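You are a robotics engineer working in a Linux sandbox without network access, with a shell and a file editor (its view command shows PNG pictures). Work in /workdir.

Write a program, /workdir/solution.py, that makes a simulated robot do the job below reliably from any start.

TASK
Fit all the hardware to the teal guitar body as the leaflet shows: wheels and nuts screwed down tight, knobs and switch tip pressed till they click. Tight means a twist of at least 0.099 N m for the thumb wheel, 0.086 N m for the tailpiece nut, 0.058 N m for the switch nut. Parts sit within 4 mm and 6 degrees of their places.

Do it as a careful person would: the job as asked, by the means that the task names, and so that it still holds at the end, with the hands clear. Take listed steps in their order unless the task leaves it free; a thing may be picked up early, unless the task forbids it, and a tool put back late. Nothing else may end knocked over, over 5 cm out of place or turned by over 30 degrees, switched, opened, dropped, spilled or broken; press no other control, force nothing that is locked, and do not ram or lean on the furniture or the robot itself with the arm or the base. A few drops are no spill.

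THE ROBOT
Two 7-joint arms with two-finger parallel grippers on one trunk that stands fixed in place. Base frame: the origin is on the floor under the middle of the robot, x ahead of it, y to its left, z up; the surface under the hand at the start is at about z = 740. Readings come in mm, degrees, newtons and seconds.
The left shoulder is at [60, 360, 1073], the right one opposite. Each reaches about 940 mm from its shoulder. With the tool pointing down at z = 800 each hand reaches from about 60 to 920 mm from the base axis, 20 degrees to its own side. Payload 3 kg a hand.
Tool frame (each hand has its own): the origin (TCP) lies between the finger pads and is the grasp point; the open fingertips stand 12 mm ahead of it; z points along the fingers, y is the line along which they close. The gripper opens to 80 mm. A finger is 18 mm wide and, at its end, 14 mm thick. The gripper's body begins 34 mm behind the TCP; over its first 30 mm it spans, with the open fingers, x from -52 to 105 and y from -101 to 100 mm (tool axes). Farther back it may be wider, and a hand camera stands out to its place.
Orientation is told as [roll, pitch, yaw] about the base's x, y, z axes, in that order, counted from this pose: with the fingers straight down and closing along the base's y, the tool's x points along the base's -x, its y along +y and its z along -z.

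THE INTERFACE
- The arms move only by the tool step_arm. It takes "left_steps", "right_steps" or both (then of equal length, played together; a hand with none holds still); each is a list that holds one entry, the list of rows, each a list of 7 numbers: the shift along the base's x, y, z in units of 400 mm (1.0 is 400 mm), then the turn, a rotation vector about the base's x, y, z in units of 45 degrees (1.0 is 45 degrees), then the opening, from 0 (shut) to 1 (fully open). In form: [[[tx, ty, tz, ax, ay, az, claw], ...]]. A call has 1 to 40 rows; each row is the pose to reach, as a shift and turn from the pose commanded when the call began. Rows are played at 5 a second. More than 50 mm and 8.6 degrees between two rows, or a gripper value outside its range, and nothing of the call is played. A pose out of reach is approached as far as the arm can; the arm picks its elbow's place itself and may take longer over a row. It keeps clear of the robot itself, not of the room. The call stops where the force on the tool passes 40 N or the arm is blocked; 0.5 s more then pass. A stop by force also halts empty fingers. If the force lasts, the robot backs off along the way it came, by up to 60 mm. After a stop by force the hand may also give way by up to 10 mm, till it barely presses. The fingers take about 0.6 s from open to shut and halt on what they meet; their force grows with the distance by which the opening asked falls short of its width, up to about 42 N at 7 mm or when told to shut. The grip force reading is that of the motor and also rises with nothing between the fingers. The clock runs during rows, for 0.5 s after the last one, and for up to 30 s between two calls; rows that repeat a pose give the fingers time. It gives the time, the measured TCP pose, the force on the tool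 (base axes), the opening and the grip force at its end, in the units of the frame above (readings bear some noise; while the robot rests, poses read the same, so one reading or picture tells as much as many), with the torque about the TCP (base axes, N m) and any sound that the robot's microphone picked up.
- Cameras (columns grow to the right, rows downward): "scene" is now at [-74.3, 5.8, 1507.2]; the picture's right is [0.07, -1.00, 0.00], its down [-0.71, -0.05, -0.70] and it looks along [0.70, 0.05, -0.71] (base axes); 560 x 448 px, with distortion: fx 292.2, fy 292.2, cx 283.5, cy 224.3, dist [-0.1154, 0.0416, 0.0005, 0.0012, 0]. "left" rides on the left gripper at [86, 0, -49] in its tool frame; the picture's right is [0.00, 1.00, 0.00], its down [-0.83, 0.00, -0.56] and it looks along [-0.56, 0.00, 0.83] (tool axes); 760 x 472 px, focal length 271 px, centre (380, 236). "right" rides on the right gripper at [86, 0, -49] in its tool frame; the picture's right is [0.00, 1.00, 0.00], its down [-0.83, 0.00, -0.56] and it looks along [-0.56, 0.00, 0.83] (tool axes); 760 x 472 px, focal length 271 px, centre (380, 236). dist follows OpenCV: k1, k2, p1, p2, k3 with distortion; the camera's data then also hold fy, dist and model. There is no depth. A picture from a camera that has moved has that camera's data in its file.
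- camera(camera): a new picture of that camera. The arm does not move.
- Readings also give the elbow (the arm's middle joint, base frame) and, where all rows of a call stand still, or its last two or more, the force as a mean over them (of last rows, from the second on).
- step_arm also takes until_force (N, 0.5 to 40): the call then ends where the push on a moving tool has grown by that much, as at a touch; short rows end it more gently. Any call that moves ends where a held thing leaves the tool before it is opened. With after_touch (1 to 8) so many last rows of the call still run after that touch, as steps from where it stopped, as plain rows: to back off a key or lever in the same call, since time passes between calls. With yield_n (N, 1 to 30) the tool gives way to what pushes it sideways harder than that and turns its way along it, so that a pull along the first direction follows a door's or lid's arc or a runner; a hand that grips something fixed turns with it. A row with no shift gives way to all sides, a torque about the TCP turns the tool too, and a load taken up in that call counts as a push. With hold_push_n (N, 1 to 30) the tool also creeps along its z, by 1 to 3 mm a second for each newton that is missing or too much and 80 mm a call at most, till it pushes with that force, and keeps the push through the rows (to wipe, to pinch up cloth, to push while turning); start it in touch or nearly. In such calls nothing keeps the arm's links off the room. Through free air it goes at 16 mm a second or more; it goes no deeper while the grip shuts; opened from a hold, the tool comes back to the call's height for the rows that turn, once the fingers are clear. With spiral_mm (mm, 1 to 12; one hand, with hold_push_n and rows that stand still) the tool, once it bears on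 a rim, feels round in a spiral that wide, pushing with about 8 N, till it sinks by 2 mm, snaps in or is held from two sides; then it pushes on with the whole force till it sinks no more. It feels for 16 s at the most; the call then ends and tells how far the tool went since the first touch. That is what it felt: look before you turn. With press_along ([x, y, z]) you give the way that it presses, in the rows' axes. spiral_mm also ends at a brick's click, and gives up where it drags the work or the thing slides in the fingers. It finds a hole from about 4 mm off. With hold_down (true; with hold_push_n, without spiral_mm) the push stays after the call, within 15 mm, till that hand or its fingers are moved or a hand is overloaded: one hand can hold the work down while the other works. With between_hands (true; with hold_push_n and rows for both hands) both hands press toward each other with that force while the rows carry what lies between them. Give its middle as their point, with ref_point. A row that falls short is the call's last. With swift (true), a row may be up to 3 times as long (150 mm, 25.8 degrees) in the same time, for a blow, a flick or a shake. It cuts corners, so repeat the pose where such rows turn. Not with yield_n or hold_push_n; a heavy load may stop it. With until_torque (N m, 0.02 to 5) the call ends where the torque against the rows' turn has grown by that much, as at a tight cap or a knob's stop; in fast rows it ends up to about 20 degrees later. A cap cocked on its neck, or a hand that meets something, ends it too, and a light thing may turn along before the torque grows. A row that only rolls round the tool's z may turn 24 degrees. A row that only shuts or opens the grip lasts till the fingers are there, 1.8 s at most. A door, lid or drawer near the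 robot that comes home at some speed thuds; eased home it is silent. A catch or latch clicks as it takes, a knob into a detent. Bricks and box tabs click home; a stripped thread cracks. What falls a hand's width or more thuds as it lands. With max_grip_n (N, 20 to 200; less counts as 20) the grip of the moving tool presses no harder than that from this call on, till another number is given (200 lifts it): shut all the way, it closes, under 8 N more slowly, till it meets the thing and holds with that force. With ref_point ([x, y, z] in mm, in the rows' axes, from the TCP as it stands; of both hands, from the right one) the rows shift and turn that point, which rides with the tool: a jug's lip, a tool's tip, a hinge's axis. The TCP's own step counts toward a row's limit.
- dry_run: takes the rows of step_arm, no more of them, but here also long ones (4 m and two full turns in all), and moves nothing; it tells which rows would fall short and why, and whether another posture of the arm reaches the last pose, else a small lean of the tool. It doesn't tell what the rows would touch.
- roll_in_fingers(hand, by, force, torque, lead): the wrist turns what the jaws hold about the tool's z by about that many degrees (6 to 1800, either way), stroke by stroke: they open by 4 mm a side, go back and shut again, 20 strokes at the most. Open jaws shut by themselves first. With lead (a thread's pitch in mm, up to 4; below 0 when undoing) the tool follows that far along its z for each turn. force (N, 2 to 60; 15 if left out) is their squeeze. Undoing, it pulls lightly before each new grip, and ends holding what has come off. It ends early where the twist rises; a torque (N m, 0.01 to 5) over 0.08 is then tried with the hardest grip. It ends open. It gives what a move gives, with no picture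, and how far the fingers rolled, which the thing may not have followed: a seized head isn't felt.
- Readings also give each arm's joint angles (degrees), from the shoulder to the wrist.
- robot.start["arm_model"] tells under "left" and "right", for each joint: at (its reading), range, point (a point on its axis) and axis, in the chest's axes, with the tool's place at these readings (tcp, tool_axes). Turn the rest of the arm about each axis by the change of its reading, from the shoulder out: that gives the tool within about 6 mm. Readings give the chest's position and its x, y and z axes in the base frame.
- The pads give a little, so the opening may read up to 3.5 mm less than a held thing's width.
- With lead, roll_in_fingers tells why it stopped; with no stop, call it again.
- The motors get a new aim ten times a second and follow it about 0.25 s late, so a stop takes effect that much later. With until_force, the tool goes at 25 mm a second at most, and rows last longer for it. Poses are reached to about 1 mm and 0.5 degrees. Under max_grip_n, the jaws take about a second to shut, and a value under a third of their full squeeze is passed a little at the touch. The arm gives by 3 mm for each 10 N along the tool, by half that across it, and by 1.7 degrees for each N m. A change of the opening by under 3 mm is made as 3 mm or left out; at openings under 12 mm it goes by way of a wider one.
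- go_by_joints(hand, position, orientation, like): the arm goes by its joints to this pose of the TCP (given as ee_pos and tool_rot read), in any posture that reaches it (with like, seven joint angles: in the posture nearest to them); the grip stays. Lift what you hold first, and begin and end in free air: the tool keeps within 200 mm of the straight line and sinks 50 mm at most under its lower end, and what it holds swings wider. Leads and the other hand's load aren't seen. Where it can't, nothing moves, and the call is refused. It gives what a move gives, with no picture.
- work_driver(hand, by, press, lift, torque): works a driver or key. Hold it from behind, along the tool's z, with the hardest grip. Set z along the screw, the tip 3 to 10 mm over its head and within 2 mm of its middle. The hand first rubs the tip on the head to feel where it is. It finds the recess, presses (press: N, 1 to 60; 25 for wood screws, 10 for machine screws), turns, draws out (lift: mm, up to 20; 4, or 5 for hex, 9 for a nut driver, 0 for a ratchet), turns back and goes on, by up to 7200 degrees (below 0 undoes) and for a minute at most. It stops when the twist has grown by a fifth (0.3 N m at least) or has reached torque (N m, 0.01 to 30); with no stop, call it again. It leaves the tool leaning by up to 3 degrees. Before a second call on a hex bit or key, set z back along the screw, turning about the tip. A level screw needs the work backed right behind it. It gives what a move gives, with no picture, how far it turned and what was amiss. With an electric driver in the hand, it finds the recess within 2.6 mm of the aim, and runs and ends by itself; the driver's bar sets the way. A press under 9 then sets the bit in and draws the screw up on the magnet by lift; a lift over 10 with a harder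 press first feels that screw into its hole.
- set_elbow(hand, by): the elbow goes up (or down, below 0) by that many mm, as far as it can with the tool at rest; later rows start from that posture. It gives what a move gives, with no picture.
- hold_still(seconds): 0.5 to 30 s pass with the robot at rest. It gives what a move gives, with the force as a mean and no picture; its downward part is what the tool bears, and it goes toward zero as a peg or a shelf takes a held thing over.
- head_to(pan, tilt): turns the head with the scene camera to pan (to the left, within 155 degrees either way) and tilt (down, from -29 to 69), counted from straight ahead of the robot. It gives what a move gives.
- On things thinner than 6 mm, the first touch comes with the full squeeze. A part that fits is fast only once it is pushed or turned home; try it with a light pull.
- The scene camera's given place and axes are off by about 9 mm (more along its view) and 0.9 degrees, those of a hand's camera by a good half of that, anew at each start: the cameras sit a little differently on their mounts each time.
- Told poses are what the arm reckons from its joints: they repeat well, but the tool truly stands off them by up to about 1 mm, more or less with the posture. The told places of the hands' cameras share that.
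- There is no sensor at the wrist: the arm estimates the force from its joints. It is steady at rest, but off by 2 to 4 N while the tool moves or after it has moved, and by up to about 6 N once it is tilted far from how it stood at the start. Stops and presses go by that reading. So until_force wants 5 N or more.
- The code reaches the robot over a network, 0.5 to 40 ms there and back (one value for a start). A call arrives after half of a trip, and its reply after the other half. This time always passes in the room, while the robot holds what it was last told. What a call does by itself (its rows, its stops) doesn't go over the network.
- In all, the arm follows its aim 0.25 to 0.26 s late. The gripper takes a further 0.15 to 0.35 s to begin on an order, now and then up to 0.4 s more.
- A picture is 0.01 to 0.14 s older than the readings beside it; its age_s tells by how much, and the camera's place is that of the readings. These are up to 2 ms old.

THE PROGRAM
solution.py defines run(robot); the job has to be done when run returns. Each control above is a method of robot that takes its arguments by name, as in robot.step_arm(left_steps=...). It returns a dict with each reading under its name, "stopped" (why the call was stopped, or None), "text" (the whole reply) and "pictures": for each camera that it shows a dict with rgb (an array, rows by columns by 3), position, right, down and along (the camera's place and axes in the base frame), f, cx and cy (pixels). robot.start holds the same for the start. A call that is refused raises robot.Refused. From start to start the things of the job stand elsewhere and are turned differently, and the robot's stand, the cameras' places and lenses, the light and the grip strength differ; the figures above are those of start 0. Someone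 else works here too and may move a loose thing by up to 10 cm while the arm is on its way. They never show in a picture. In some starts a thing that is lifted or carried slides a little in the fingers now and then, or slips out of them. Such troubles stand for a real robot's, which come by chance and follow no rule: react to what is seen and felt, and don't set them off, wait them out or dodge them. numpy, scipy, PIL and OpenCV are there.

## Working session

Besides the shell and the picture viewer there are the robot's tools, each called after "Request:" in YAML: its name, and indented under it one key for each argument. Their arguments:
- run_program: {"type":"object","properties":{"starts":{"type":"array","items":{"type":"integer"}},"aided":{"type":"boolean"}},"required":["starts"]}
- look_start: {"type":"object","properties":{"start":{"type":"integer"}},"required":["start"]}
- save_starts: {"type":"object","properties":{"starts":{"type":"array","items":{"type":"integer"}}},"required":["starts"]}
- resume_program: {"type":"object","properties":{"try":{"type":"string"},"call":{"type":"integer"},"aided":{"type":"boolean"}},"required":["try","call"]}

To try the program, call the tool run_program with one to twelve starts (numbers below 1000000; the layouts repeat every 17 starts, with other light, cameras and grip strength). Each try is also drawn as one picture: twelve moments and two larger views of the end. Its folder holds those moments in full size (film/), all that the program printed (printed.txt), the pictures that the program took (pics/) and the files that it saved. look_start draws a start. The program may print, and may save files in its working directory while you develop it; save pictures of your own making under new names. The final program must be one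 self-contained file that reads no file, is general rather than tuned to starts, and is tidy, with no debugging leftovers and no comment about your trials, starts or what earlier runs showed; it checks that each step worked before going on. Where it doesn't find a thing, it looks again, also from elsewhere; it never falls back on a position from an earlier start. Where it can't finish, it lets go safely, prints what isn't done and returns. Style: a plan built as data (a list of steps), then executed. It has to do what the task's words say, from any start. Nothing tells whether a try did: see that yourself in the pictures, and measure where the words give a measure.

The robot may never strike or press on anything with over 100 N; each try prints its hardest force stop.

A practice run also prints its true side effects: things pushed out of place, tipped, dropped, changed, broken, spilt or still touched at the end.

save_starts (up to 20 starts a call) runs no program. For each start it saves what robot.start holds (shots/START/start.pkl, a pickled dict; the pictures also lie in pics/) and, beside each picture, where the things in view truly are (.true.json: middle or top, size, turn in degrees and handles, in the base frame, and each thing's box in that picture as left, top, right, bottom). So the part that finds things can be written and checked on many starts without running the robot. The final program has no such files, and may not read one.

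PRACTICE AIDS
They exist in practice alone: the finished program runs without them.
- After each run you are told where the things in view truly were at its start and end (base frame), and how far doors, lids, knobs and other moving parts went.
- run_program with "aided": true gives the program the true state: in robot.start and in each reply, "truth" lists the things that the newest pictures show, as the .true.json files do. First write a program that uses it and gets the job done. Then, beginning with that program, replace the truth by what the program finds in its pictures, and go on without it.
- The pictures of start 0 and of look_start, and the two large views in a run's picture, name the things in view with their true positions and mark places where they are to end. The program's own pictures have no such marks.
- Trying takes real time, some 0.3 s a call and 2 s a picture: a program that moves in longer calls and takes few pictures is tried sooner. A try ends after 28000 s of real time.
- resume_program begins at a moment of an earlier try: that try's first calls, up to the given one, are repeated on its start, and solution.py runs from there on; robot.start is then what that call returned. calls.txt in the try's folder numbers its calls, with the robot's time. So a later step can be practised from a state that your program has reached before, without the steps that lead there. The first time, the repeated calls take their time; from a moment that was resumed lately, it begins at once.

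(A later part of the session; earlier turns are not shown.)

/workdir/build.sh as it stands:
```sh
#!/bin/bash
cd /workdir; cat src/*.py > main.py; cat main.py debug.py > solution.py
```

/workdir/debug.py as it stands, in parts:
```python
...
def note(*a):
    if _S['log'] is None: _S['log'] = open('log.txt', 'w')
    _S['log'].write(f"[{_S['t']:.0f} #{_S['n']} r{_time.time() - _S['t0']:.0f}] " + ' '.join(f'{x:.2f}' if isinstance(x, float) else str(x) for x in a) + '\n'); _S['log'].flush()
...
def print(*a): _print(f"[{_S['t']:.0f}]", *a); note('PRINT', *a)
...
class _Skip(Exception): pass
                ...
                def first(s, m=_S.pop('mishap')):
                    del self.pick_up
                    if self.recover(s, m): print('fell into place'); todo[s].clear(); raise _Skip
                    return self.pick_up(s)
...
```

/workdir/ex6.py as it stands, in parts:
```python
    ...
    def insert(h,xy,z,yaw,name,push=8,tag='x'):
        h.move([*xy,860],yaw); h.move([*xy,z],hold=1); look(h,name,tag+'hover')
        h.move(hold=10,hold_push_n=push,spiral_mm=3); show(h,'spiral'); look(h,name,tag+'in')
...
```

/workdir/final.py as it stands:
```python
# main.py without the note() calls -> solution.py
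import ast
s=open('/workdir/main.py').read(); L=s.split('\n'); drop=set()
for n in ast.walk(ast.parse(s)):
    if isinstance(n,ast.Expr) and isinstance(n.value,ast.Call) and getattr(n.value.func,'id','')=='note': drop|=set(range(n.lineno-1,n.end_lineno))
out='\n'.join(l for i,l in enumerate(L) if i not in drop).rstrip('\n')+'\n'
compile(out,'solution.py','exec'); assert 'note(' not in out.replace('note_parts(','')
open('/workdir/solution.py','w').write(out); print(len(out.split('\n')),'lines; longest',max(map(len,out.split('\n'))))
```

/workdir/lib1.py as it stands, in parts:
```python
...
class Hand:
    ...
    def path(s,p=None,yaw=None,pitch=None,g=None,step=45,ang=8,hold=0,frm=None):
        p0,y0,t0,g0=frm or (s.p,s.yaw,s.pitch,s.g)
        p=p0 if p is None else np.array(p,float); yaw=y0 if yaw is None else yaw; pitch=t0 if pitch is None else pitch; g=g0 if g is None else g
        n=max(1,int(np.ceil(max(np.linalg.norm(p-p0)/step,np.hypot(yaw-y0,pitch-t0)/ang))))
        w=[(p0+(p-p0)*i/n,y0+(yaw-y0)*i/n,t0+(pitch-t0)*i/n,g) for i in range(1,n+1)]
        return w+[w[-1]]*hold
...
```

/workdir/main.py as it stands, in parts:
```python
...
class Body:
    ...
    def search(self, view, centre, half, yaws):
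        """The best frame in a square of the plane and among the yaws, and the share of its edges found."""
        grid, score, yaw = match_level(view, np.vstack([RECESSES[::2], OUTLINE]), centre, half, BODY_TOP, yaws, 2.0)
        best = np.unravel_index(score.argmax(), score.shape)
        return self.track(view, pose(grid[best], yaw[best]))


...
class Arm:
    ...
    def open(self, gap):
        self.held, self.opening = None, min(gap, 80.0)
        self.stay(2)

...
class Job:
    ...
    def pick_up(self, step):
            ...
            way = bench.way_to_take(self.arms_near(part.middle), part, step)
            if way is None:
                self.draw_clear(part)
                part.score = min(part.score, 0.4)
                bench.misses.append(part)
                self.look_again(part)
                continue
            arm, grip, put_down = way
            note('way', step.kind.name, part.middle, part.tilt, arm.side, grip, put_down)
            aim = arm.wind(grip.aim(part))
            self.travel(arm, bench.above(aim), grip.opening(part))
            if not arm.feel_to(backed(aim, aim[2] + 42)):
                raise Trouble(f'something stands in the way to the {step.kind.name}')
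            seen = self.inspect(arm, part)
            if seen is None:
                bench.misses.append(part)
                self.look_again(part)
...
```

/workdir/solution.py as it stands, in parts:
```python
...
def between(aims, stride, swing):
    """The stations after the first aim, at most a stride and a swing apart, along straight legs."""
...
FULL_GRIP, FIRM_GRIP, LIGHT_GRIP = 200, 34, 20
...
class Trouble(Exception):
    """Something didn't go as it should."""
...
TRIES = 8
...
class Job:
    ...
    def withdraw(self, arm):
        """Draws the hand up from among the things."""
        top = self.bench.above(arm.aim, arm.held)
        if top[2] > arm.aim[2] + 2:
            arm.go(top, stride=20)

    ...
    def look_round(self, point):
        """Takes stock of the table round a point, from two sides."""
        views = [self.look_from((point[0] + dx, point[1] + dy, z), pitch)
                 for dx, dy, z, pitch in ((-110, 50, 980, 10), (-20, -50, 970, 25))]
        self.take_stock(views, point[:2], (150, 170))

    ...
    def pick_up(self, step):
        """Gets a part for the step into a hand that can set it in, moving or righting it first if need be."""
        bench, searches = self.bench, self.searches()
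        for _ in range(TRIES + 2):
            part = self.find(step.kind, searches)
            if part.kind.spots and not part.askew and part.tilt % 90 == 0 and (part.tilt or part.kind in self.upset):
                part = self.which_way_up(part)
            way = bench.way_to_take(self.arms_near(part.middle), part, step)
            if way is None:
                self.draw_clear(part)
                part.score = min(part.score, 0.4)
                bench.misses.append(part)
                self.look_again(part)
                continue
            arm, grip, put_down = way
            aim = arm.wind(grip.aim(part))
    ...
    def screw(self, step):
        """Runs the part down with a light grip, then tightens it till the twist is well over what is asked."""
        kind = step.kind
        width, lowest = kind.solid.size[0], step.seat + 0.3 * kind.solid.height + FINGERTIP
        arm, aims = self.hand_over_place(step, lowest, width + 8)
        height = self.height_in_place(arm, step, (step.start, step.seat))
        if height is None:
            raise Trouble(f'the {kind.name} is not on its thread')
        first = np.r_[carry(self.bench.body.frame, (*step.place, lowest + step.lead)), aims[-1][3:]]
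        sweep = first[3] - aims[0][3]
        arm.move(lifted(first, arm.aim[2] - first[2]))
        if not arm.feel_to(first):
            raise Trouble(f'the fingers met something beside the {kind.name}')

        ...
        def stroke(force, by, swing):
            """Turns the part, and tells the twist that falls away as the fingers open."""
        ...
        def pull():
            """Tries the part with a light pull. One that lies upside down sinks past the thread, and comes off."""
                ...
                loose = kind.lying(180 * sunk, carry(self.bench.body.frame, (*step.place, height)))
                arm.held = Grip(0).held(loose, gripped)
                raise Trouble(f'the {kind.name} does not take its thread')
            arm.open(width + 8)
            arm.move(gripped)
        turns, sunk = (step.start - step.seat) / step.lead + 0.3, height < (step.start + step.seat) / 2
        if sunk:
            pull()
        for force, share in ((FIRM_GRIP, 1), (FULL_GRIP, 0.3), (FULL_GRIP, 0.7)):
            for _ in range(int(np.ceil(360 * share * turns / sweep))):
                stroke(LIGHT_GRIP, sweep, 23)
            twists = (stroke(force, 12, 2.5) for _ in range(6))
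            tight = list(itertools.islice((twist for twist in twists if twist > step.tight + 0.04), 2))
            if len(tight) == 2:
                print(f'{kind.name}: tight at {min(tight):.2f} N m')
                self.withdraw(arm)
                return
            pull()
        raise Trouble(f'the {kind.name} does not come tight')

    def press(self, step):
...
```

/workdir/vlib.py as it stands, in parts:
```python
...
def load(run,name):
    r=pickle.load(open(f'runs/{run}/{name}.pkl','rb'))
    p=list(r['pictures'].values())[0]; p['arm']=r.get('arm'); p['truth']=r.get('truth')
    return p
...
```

View /workdir/v/end31.png

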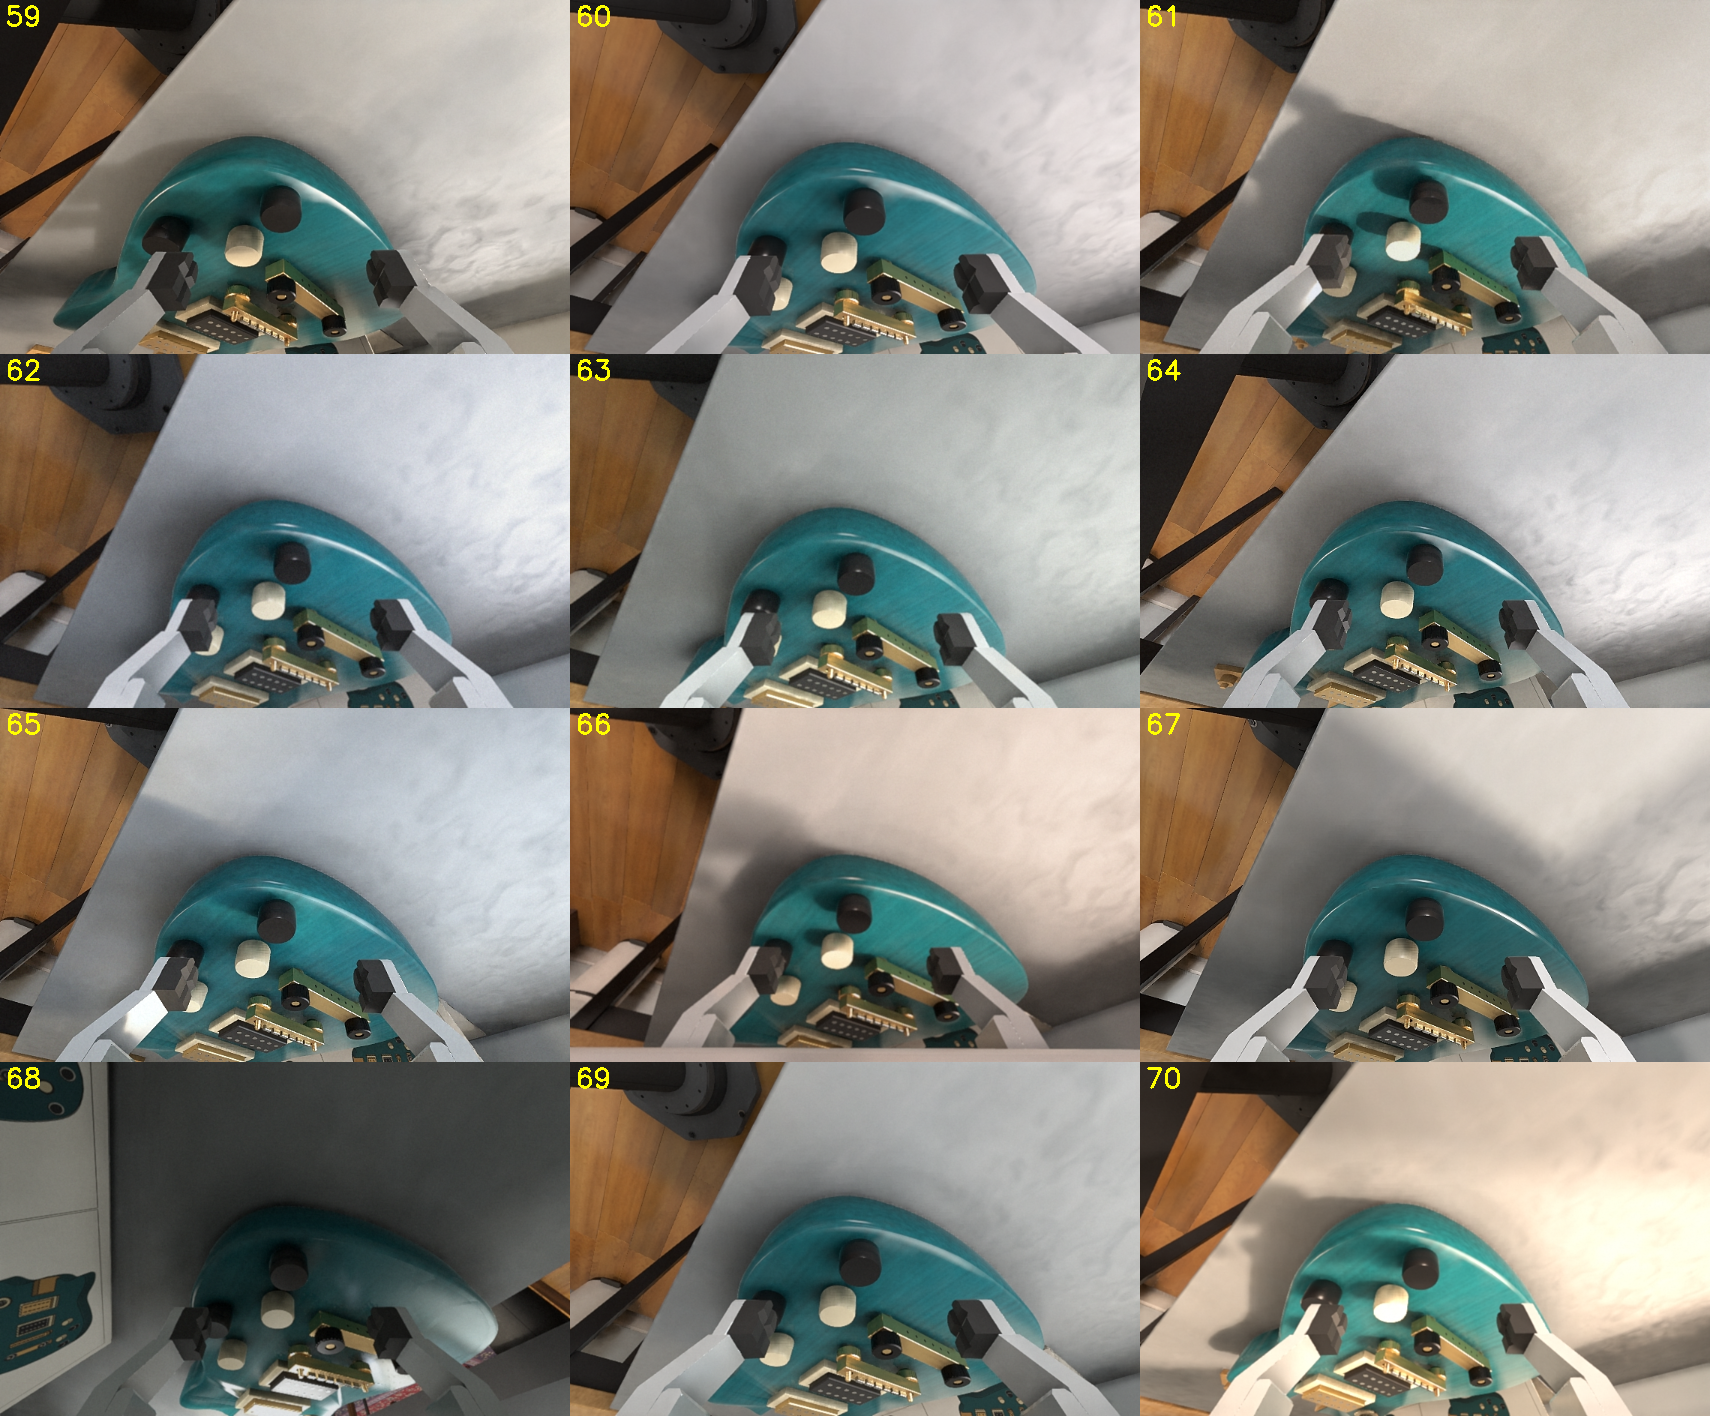

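View /workdir/v/tip31.png

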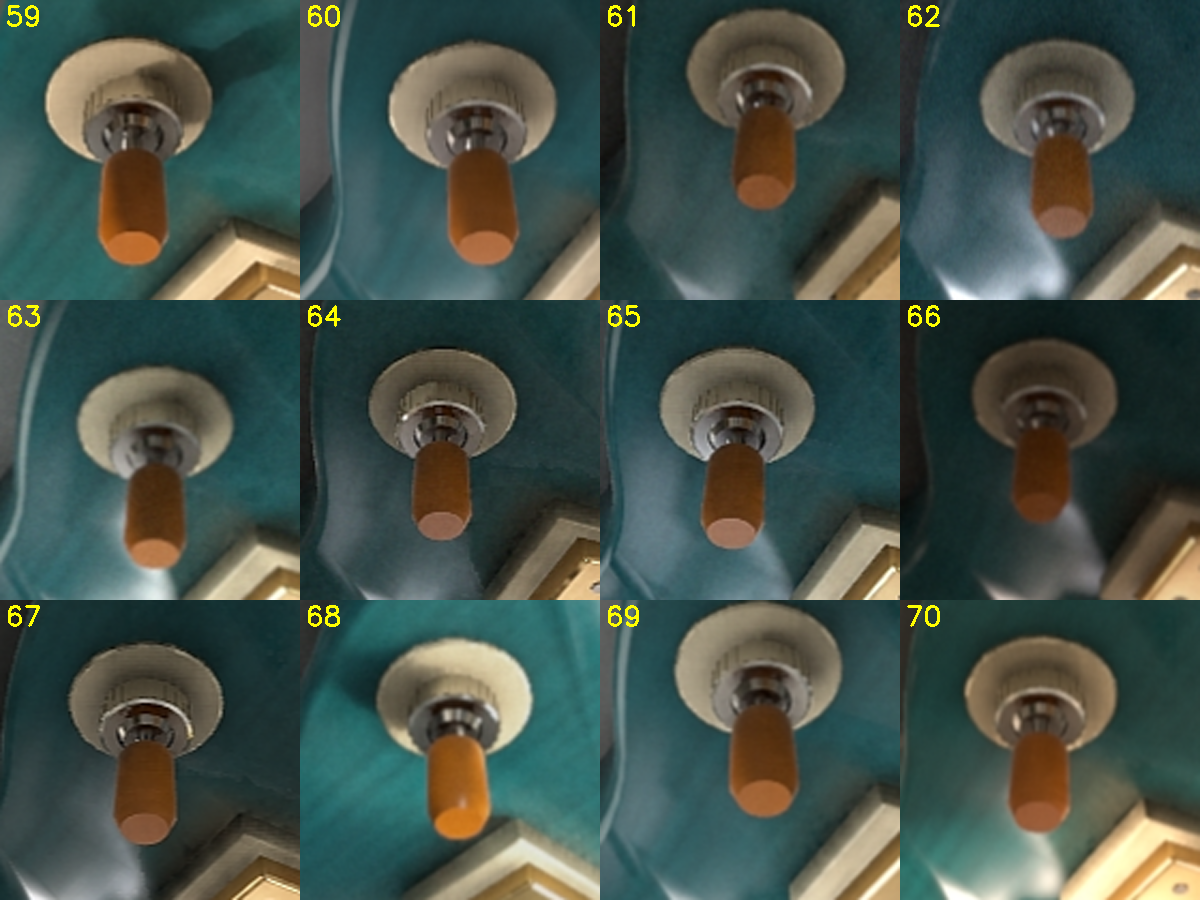

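```bash
cd /workdir; python3 - <<'E'
import glob,re,numpy as np
free={};firm={}
for f in glob.glob('runs/02[67]_start*/log.txt'):
    cur=None;seq=[]
    for l in open(f):
        m=re.search(r'\] took (.*?) \[',l)
        if m: cur=m[1]; n=0
        m=re.search(r'\] stroke (\d+) (\S+) (\S+)',l)
        if m:
            n+=1
            if m[1]=='20' and n<=4: free.setdefault(cur,[]).append(float(m[3]))
            if m[1]!='20': firm.setdefault(cur,[]).append(float(m[3]))
for k in free:
    a=np.array(free[k]); b=np.array(firm.get(k,[0]))
    print(k,'free-running n',len(a),'mean %.3f sd %.3f 99%% %.2f'%(a.mean(),a.std(),np.percentile(a,99)),'| firm n',len(b),np.percentile(b,(0,10,50,90,100)))
E
```

```text
thumb wheel free-running n 144 mean 0.004 sd 0.061 99% 0.21 | firm n 102 [-0.09   0.062  0.17   0.28   0.4  ]
tailpiece nut free-running n 140 mean 0.006 sd 0.071 99% 0.26 | firm n 115 [-0.11   0.014  0.16   0.272  0.4  ]
switch nut free-running n 48 mean -0.002 sd 0.071 99% 0.17 | firm n 39 [-0.05   0.028  0.15   0.25   0.34 ]
```

```bash
cd /workdir; python3 - <<'E'
import glob,re,numpy as np
allm=[];w=[]
for f in sorted(glob.glob('runs/02[67]_start*/log.txt')):
    seqs=[]
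    for l in open(f):
        m=re.search(r'\] took (.*?) \[',l)
        if m: seqs.append((m[1],[],[]))
        m=re.search(r'\] stroke (\d+) (\S+) (\S+)',l)
        if m: seqs[-1][1 if m[1]!='20' else 2].append((m[1],float(m[3])))
    s=[(k,[x for g,x in a if g=='34'],[x for g,x in a if g!='34'],b) for k,a,b in seqs if a]
    v=sum((a for _,a,_,_ in s),[])
    if v: print(f.split('/')[1][-7:],'mean %.2f'%np.mean(v),' | '.join(k[0]+k.split()[1][0]+' '+' '.join('%d'%round(100*x) for x in a)+(' F '+' '.join('%d'%round(100*x) for x in c) if c else '') for k,a,c,b in s))
    for k,a,c,b in s: w.append([x for _,x in b][-9:]) if len(b)>=8 and not c else None
print(np.mean([x[-8:] for x in w],0).round(3))
E
```

```text
start17 mean 0.18 tw 34 14 | tw 17 10 14 | tn 16 14 | tn 11 32 19 | sn 20 19
start18 mean 0.18 tw 15 40 | tw 17 26 | tn 18 15 | tn 3 23 12 19 | sn 14 14
start19 mean 0.16 tw 16 15 | tw 14 17 | tn 18 8 20 | tn 33 10 1 21 | sn 6 26 18
start20 mean 0.17 tw -4 25 4 19 | tw 23 20 | tn 10 26 18 | tn 17 26
start21 mean 0.16 tw 14 23 | tw 23 8 22 | tn 0 21 17 | tn 13 24
start22 mean 0.19 tw 15 19 | tw 25 11 10 23 | tn 29 13 | tn 16 20 | sn 22 24
start23 mean 0.13 tw 17 4 29 | tw 2 25 8 10 20 | tn 6 23 4 25 | tn 5 -7 15 20 | sn 6 24 10
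start24 mean 0.12 tw 9 18 6 22 | tw 12 13 17 4 29 | tn 17 7 28 | tn -8 20 10 12 14 | sn 0 -5 22 12
start25 mean 0.25 tw 22 32 | tw 22 27 | tn 39 16 | tn 25 40 | sn 3 23 22
start26 mean 0.13 tw 9 12 17 1 21 | tw 13 14 13 17 | tn 11 8 -1 19 4 13 | tn 9 24 0 40 | sn 12 5 23
start27 mean 0.10 tw 8 17 25 | tw 22 -9 28 | tn 2 23 -4 16 | tn 15 7 10 2 -1 23 | sn 5 -2 19 9 5 2 F 34 25
start28 mean 0.16 tw 6 32 16 | tw 12 26 10 28 | tn 21 8 20 | tn 2 22 1 6 31
start29 mean 0.18 tw 6 29 17 | tw 25 16 | tn 5 33 20 | tn 22 12 18
start30 mean 0.17 tw 13 28 16 | tw 21 24 | tn -11 30 14 | tn -5 24 26 | sn 4 25 27
start31 mean 0.26 tw 35 27 | tw 22 36 | tn 9 24 31
start32 mean 0.16 tw 15 21 | tw 16 8 24 | tn 14 5 16 | tn 20 22 | sn 15 22
start33 mean 0.19 tw 28 23 | tw 18 5 40 | tn 23 17 | tn 6 22 13 | sn 9 24 8 23
start34 mean 0.15 tw 24 11 17 | tw 18 19 | tn 7 12 23 -1 28 | tn 6 21 7 5 23
[-0.002  0.023 -0.008 -0.    -0.001  0.002  0.023  0.045]
```

```bash
cd /workdir
cat > pl.py <<'E'
# pl.py run first last : list the pictures with call number, time and camera place
import sys,glob,json,numpy as np
def pics(run):
    T={int(l.split()[0]):float(l.split()[1]) for l in open(f'runs/{run}/calls.txt')}
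    cams=[int(l.split()[0]) for l in open(f'runs/{run}/calls.txt') if 'camera' in l]
    fs=sorted((f for f in glob.glob(f'runs/{run}/pics/*.png') if 'scene' not in f and '/000_' not in f),key=lambda f:int(f.split('/')[-1].split('_')[0]))
    return fs,T
if __name__=='__main__':
    fs,T=pics(sys.argv[1])
    for i,f in list(enumerate(fs))[int(sys.argv[2]):int(sys.argv[3])]:
        j=json.load(open(f[:-3]+'json')); print(i,f.split('/')[-1],np.round(j['position']).astype(int).tolist(),end=' | ')
E
python3 pl.py 031_start70 18 40; echo; echo; python3 pl.py 031_start69 9 42; echo; python3 - <<'E'
L=[l.split() for l in open('/workdir/runs/031_start62/calls.txt')]
s=''.join({'step_arm':'s','camera':'C','dry_run':'d'}.get(l[3],'?') for l in L); print(s[-260:])
L=[l.split() for l in open('/workdir/runs/031_start63/calls.txt')]
s=''.join({'step_arm':'s','camera':'C','dry_run':'d'}.get(l[3],'?') for l in L); print(s[-260:])
E
```

```text
18 205_right.png [361, 105, 886] | 19 215_right.png [368, 113, 884] | 20 287_right.png [367, 113, 885] | 21 295_left.png [643, 193, 813] | 22 303_left.png [399, 70, 972] | 23 307_left.png [314, 15, 971] | 24 314_right.png [409, -70, 972] | 25 318_right.png [315, -125, 972] | 26 323_right.png [407, 114, 918] | 27 327_right.png [377, 18, 918] | 28 336_left.png [637, 287, 979] | 29 340_left.png [608, 228, 970] | 30 345_left.png [707, 318, 917] | 31 350_left.png [606, 240, 843] | 32 357_left.png [374, 45, 888] | 33 367_left.png [449, 130, 886] | 34 374_right.png [433, -341, 844] | 35 382_right.png [560, 158, 884] | 36 393_right.png [549, 169, 885] | 37 452_right.png [550, 167, 886] | 38 457_right.png [346, -413, 843] | 39 464_right.png [344, 140, 886] | 

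9 062_right.png [730, -271, 1020] | 10 071_left.png [903, 449, 894] | 11 086_left.png [591, 159, 973] | 12 090_left.png [508, 104, 971] | 13 094_left.png [607, 20, 972] | 14 101_right.png [514, -36, 972] | 15 109_left.png [643, 272, 919] | 16 113_left.png [709, 248, 918] | 17 117_left.png [676, 434, 979] | 18 122_left.png [685, 326, 970] | 19 128_left.png [675, 357, 843] | 20 144_left.png [453, 546, 980] | 21 148_left.png [543, 447, 970] | 22 154_left.png [512, 434, 844] | 23 161_left.png [523, 425, 843] | 24 168_left.png [520, 421, 843] | 25 181_left.png [536, 435, 980] | 26 185_left.png [625, 334, 969] | 27 191_left.png [596, 469, 844] | 28 204_left.png [592, 434, 981] | 29 208_left.png [682, 334, 969] | 30 214_left.png [667, 444, 894] | 31 257_left.png [589, 159, 972] | 32 264_left.png [509, 104, 972] | 33 268_left.png [607, 20, 973] | 34 275_right.png [516, -37, 972] | 35 281_left.png [642, 271, 918] | 36 286_left.png [709, 248, 919] | 37 290_left.png [220, 610, 979] | 38 294_left.png [311, 509, 969] | 39 299_left.png [572, 340, 919] | 40 313_left.png [644, 306, 970] | 41 327_left.png [536, 434, 980] | 
ssssssssssssssssssssssssssssssssssssssdssCdssCdssCdssssCsssdsssCssssssdssCssssssssssssssssssssdssCdsssCsssdssCsssssdssCsssssssssssdssCdsssCsssdssCsssssdsssCssssssssssssssssdssCdssssCsssdssCsssssdssCsssssssssssssssdssCdsssCsssdssCssssssdssCsssssssssssssssdssCds
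sssssssssssssssssssssssssssssssssdssCdssCdsssCsssdssssdssCdssCdssCdsssCsssdsssCsssssdssCssssssssssssssdssCdsssCsssdssCsssssdssCssssssssssssdssCdsssCsssdssCsssssdsssCsssssssssssdssCdssssCsssdssCsssssdssCsssssssssssssdssCdsssCsssdssCssssssdssCsssssssssssssdssCds
```

```bash
cd /workdir; python3 - <<'E'
import cv2,numpy as np
from pl import pics
T=[]
for run,idx in (('031_start70',(21,28,29,31)),('031_start69',(10,17,19,22,23,27,30,37))):
    fs,_=pics(run)
    for i in idx:
        t=cv2.resize(cv2.imread(fs[i]),(456,283)); cv2.putText(t,f'{run[-2:]} #{i}',(5,22),0,0.7,(0,0,255),2); T.append(t)
cv2.imwrite('v/m.png',np.vstack([np.hstack(T[i:i+4]) for i in range(0,12,4)]))
E
sed -n 214,262p runs/031_start69/calls.txt | awk '{printf "%s:%s:%s ",$1,$2,substr($4,1,1)}'
```

```text
214:341.9:d 215:341.9:d 216:341.9:d 217:344.4:s 218:350.0:s 219:351.7:s 220:353.0:s 221:354.3:s 222:354.3:d 223:357.0:s 224:357.7:s 225:357.7:c 226:357.8:d 227:359.1:s 228:363.9:g 229:363.9:d 230:368.4:s 231:369.9:s 232:369.9:c 233:370.0:d 234:371.3:s 235:372.0:s 236:372.0:c 237:372.1:d 238:376.4:s 239:376.5:d 240:380.6:s 241:381.3:s 242:381.3:c 243:386.1:d 244:391.0:s 245:391.0:d 246:394.5:s 247:395.2:s 248:395.2:c 249:395.4:d 250:397.3:s 251:398.0:s 252:398.0:c 253:398.1:d 254:402.0:s 255:402.8:s 256:402.8:c 257:402.8:d 258:404.2:s 259:404.9:s 260:404.9:c 261:407.5:d 262:410.7:s 
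```

View /workdir/v/m.png

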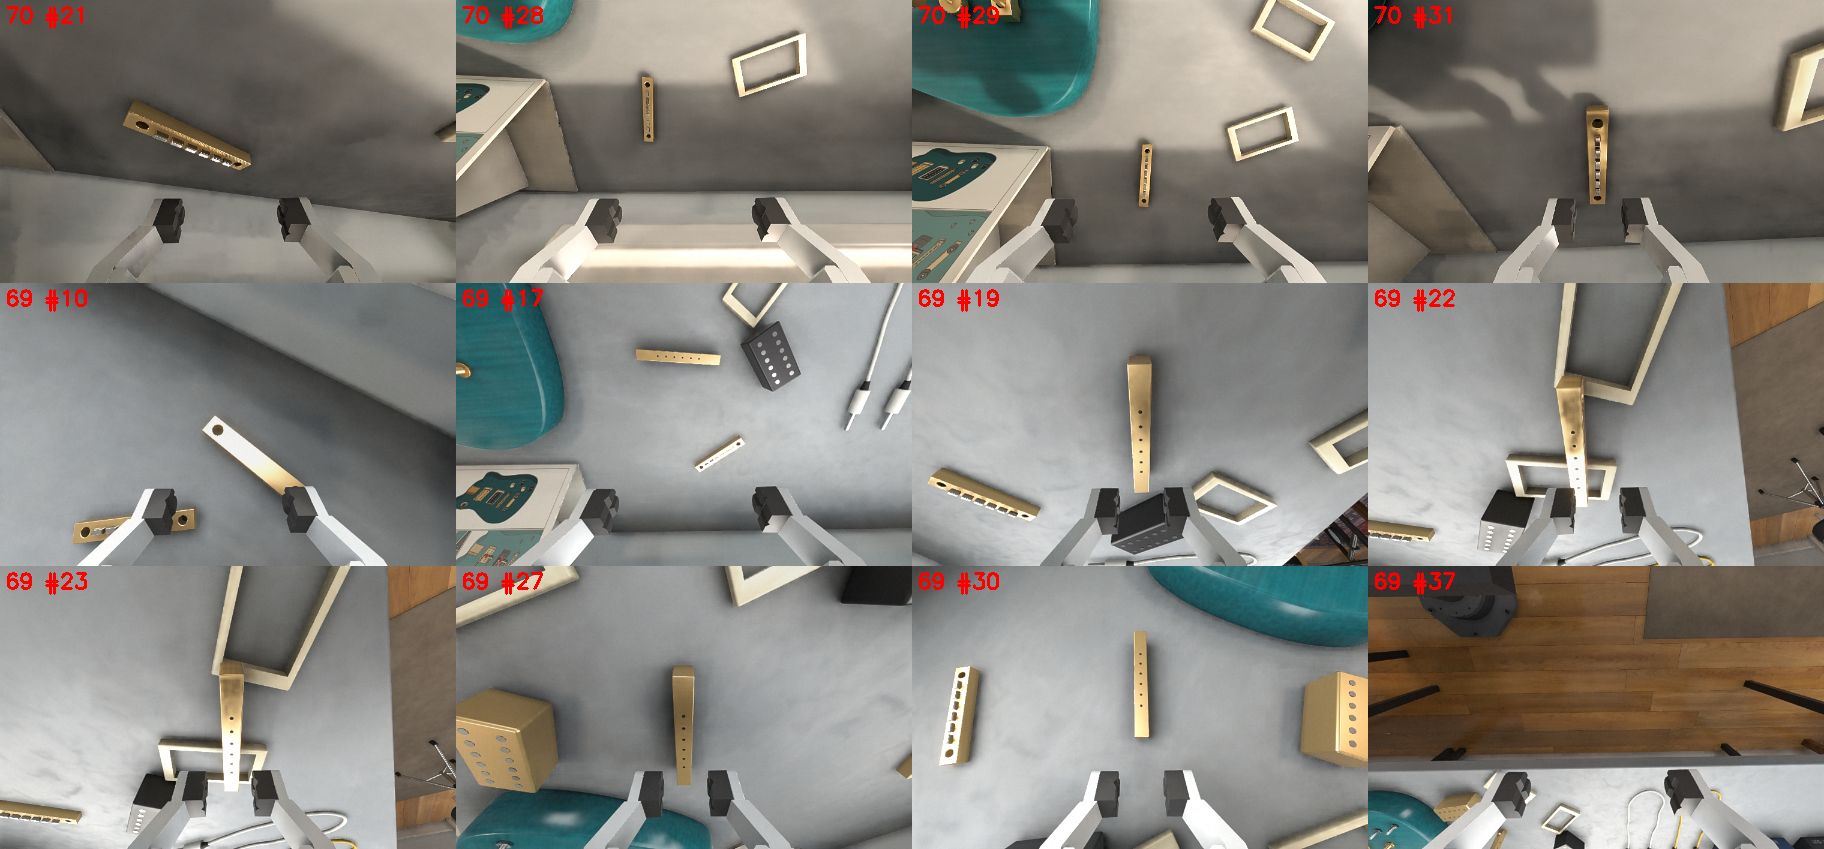

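```bash
cd /workdir; python3 - <<'E'
import cv2,numpy as np
from pl import pics
T=[]
fs,_=pics('031_start69')
for i in (6,7,8,11,15,16,18,20,21):
    t=cv2.resize(cv2.imread(fs[i]),(532,330)); cv2.putText(t,f'69 #{i}',(5,22),0,0.7,(0,0,255),2); T.append(t)
cv2.imwrite('v/m.png',np.vstack([np.hstack(T[i:i+3]) for i in range(0,9,3)]))
E
sed -n 56,82p runs/031_start69/calls.txt | awk '{printf "%s:%s:%s ",$1,$2,substr($4,1,1)}'
```

```text
56:96.1:s 57:100.0:s 58:100.7:s 59:100.7:c 60:104.2:s 61:105.9:s 62:108.2:s 63:108.9:s 64:109.0:d 65:114.5:s 66:119.1:s 67:120.2:s 68:120.2:d 69:123.3:s 70:124.0:s 71:124.1:c 72:124.2:d 73:125.3:s 74:126.0:s 75:126.0:c 76:126.1:d 77:127.4:s 78:128.1:s 79:128.1:c 80:128.2:d 81:132.6:s 82:132.6:d 
```

View /workdir/v/m.png

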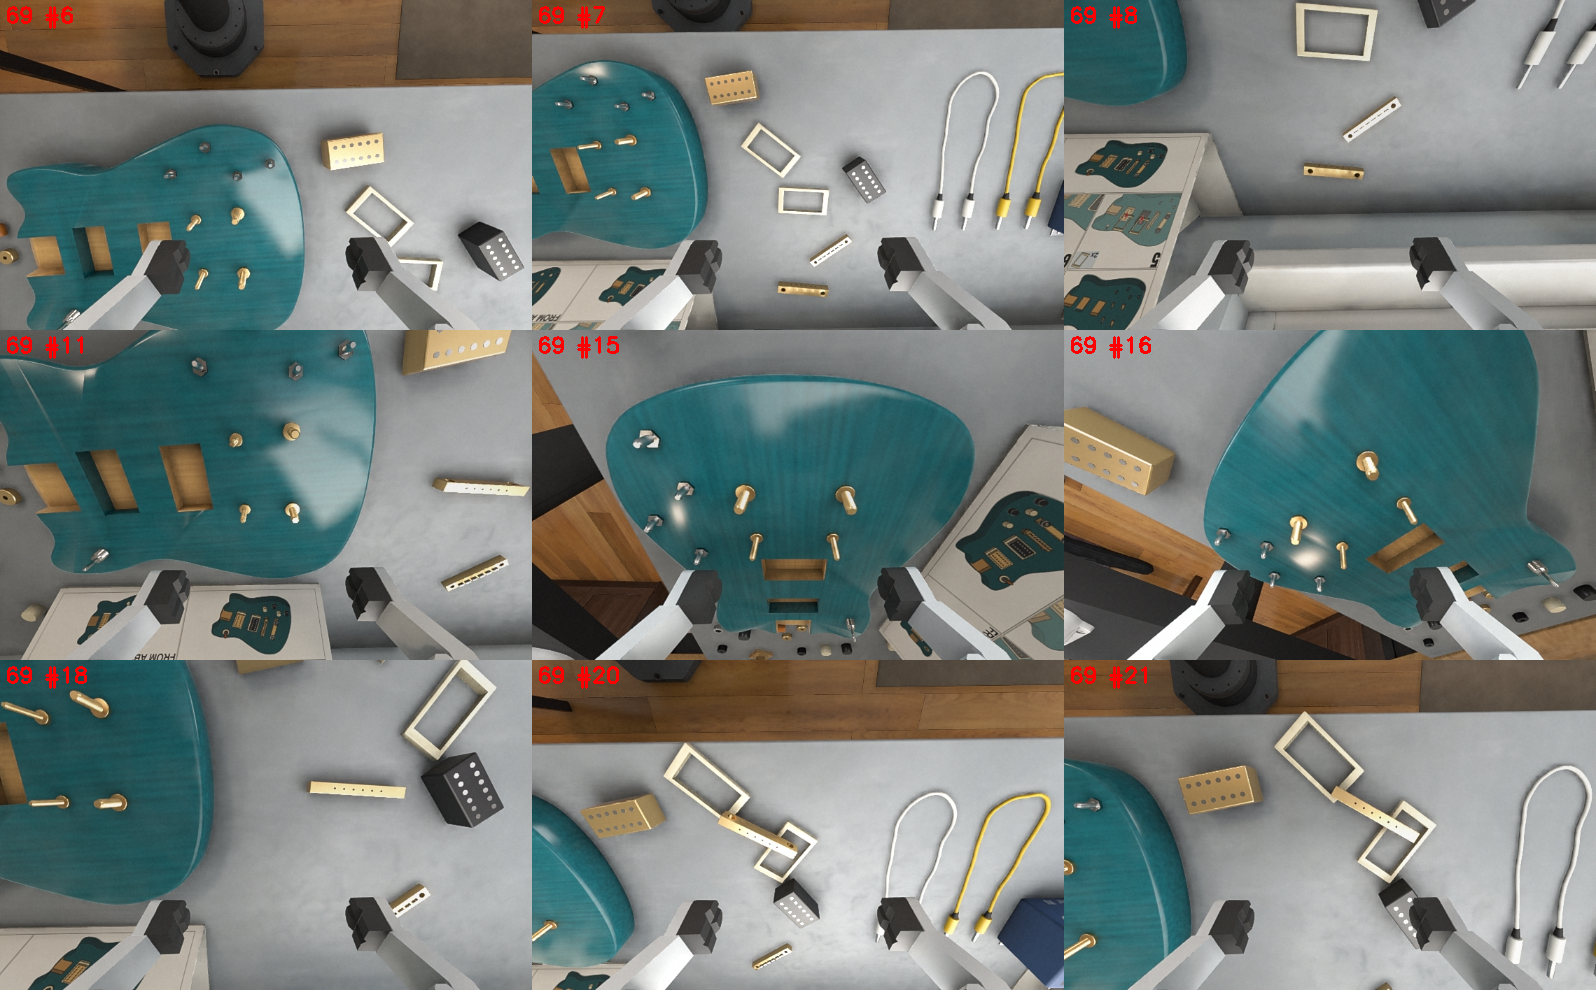

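```bash
cd /workdir; python3 - <<'E'
import glob,re
for k in range(59,71):
    L=[l.split() for l in open(f'runs/031_start{k}/calls.txt')]
    s=''.join({'step_arm':'s','camera':'C','dry_run':'d'}.get(l[3],'?') for l in L)
    print(k,[len(m) for m in re.findall(r'C(s{9,30})d',s)][-5:],end='; ')
print()
for f in sorted(glob.glob('runs/02[67]_start*/log.txt')+glob.glob('runs/019_start*/log.txt')):
    out=[];seq=[]
    for l in open(f):
        m=re.search(r'\] press (\S+) (\S+) (\S+)',l)
        if m:
            seq.append(float(m[2]))
            if m[3]=='True': out.append(f'{len(seq)}:{max(seq[:-1] or [0]):.0f}>{seq[-1]:.0f}'); seq=[]
    if out: print(f.split('/')[1],out)
E
grep -h "press\|stopped\|heard" runs/027_start29/log.txt | tail -22 | cut -c1-110
```

```text
59 [10, 9, 13, 9, 12]; 60 [11, 13, 14, 14, 10]; 61 [13, 11, 9, 11, 12]; 62 [20, 11, 16, 15, 15]; 63 [14, 12, 11, 13, 13]; 64 [15, 9, 10, 12, 12]; 65 [13, 12, 9, 11, 9]; 66 [12, 14, 11, 11, 14]; 67 [12, 12, 11, 9, 11]; 68 [13, 13, 12, 16, 16]; 69 [16, 13, 17, 12, 14]; 70 [18, 11, 11, 9, 14]; 
019_start0 ['24:37>15', '7:14>16', '8:17>18', '9:17>21', '7:11>13']
019_start1 ['8:16>14', '7:16>18', '7:13>16', '9:21>22', '7:11>13']
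019_start10 ['11:23>18', '8:22>23', '7:14>20', '8:24>26']
019_start11 ['12:21>22', '9:21>23', '10:22>24', '11:26>26', '7:13>16']
019_start14 ['9:22>18', '6:17>19', '6:17>18', '7:20>23', '8:21>22']
019_start15 ['11:26>19', '5:13>14', '8:21>22', '8:23>24', '8:19>20']
019_start16 ['7:14>11', '6:15>16', '7:18>18', '5:12>16', '5:10>14']
019_start2 ['8:19>14', '9:28>32', '6:18>17', '6:19>18', '6:16>18']
019_start5 ['11:24>19', '5:11>14', '7:18>22', '7:21>25', '6:15>16']
019_start8 ['7:14>12', '5:13>17', '7:19>23', '6:19>20', '8:24>26']
026_start17 ['8:11>11', '6:9>12', '8:16>16', '10:20>22', '10:21>22']
026_start18 ['29:34>20', '9:21>23', '9:18>21', '10:23>25', '11:22>25']
026_start19 ['10:22>17', '6:15>17', '10:28>31', '6:15>17', '9:22>25']
026_start22 ['10:22>19', '5:13>15', '7:22>25', '6:16>16', '7:16>19']
026_start23 ['11:24>23', '5:13>16', '8:24>23', '7:18>21', '8:22>21']
026_start24 ['21:28>30', '7:18>20', '10:27>30', '11:29>30']
026_start26 ['8:14>10', '10:26>29', '7:16>19', '5:9>11', '10:24>24']
026_start27 ['10:23>19', '9:28>31']
027_start30 ['8:14>12', '8:24>25', '7:19>22', '6:16>17', '6:15>16']
027_start32 ['12:17>16', '5:10>12', '9:22>25', '6:14>16', '7:18>23']
027_start33 ['8:16>12', '7:21>25', '9:24>26', '5:11>14', '6:13>15']
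027_start34 ['12:20>17', '7:14>17', '7:9>11', '8:14>15', '8:15>16']
[299 #166 r577]    > step_arm stopped in row 11 (left hand): the force on the tool changed by as much as was a
[452 #250 r868]    > step_arm stopped in row 12 (right hand): the force on the tool changed by as much as was 
[609 #331 r1147]    > step_arm stopped in row 19 (left hand): the force on the tool changed by as much as was 
[685 #381 r1286]    > step_arm the right tool went since the first touch: [-1.1, -0.2, -0.1] / stopped in row 
[823 #460 r1655]    > step_arm the right tool went since the first touch: [0.9, -1.9, -2.6] / stopped in row 1
[1091 #623 r2241]    > step_arm stopped in row 10 (left hand): the force on the tool changed by as much as was
[1261 #746 r2564]    > step_arm stopped in row 8 (left hand): the held thing left the tool; the commanded pose
[1261 #746 r2564] PRINT pickup ring: the left hand was stopped on its way; looking again
```

```bash
cd /workdir; cat > /tmp/e.py <<'E'
import sys; sys.path.insert(0,'/workdir'); from ed import *
sub('70','''        """Runs the part down with a light grip, then tightens it till the twist is well over what is asked."""
''','''        """Runs the part down with a light grip, then tightens it till the twist is well over what is asked.

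        The arm reads a twist only roughly, so the mean of several short strokes counts.
        """
''')
between('70','        for force, share in ((FIRM_GRIP, 1)','            pull()\n        raise Trouble(f\'the {kind.name} does not come tight','''        for share in (1, 0.3, 0.7):
            for _ in range(int(np.ceil(360 * share * turns / sweep))):
                stroke(LIGHT_GRIP, sweep, 23)
            for force, margin in ((FIRM_GRIP, 0.06), (FULL_GRIP, 0.04)):
                twist = np.mean([stroke(force, 12, 2.5) for _ in range(6)])
                if twist > step.tight + margin:
                    print(f'{kind.name}: tight at {twist:.2f} N m, with a {"firm" if force == FIRM_GRIP else "full"} grip')
                    self.withdraw(arm)
                    return
''')
sub('70','''        """Gets a part for the step into a hand that can set it in, moving or righting it first if need be."""
        bench, searches = self.bench, self.searches()
        for _ in range(TRIES + 2):
''','''        """Gets a part for the step into a hand that can set it in, moving or righting it first if need be.

        While other parts are unaccounted for, the spot that it is to be moved to is looked at first.
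        """
        bench, searches, looked = self.bench, self.searches(), False
        for _ in range(TRIES + 4):
''')
sub('70','''            note('way', step.kind.name''','''            if put_down is not None and not looked and sum(other.score > 0.45 for other in bench.loose) < len(self.to_do):
                self.look_round(put_down)
                looked = True
                continue
            note('way', step.kind.name''')
E
python3 /tmp/e.py; ./build.sh; python3 final.py; diff solution_031.py solution.py; rm -rf src_032; cp -r src src_032; cp solution.py solution_032.py
```

```text
2095 lines; longest 125
1808,1810c1808,1813
<         """Gets a part for the step into a hand that can set it in, moving or righting it first if need be."""
<         bench, searches = self.bench, self.searches()
<         for _ in range(TRIES + 2):
---
>         """Gets a part for the step into a hand that can set it in, moving or righting it first if need be.
> 
>         While other parts are unaccounted for, the spot that it is to be moved to is looked at first.
>         """
>         bench, searches, looked = self.bench, self.searches(), False
>         for _ in range(TRIES + 4):
1821a1825,1828
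>             if put_down is not None and not looked and sum(other.score > 0.45 for other in bench.loose) < len(self.to_do):
>                 self.look_round(put_down)
>                 looked = True
>                 continue
1939c1946,1949
<         """Runs the part down with a light grip, then tightens it till the twist is well over what is asked."""
---
>         """Runs the part down with a light grip, then tightens it till the twist is well over what is asked.
> 
>         The arm reads a twist only roughly, so the mean of several short strokes counts.
>         """
1981c1991
<         for force, share in ((FIRM_GRIP, 1), (FULL_GRIP, 0.3), (FULL_GRIP, 0.7)):
---
>         for share in (1, 0.3, 0.7):
1984,1989c1994,1999
<             twists = (stroke(force, 12, 2.5) for _ in range(6))
<             tight = list(itertools.islice((twist for twist in twists if twist > step.tight + 0.04), 2))
<             if len(tight) == 2:
<                 print(f'{kind.name}: tight at {min(tight):.2f} N m')
<                 self.withdraw(arm)
<                 return
---
>             for force, margin in ((FIRM_GRIP, 0.06), (FULL_GRIP, 0.04)):
>                 twist = np.mean([stroke(force, 12, 2.5) for _ in range(6)])
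>                 if twist > step.tight + margin:
>                     print(f'{kind.name}: tight at {twist:.2f} N m, with a {"firm" if force == FIRM_GRIP else "full"} grip')
>                     self.withdraw(arm)
>                     return
```

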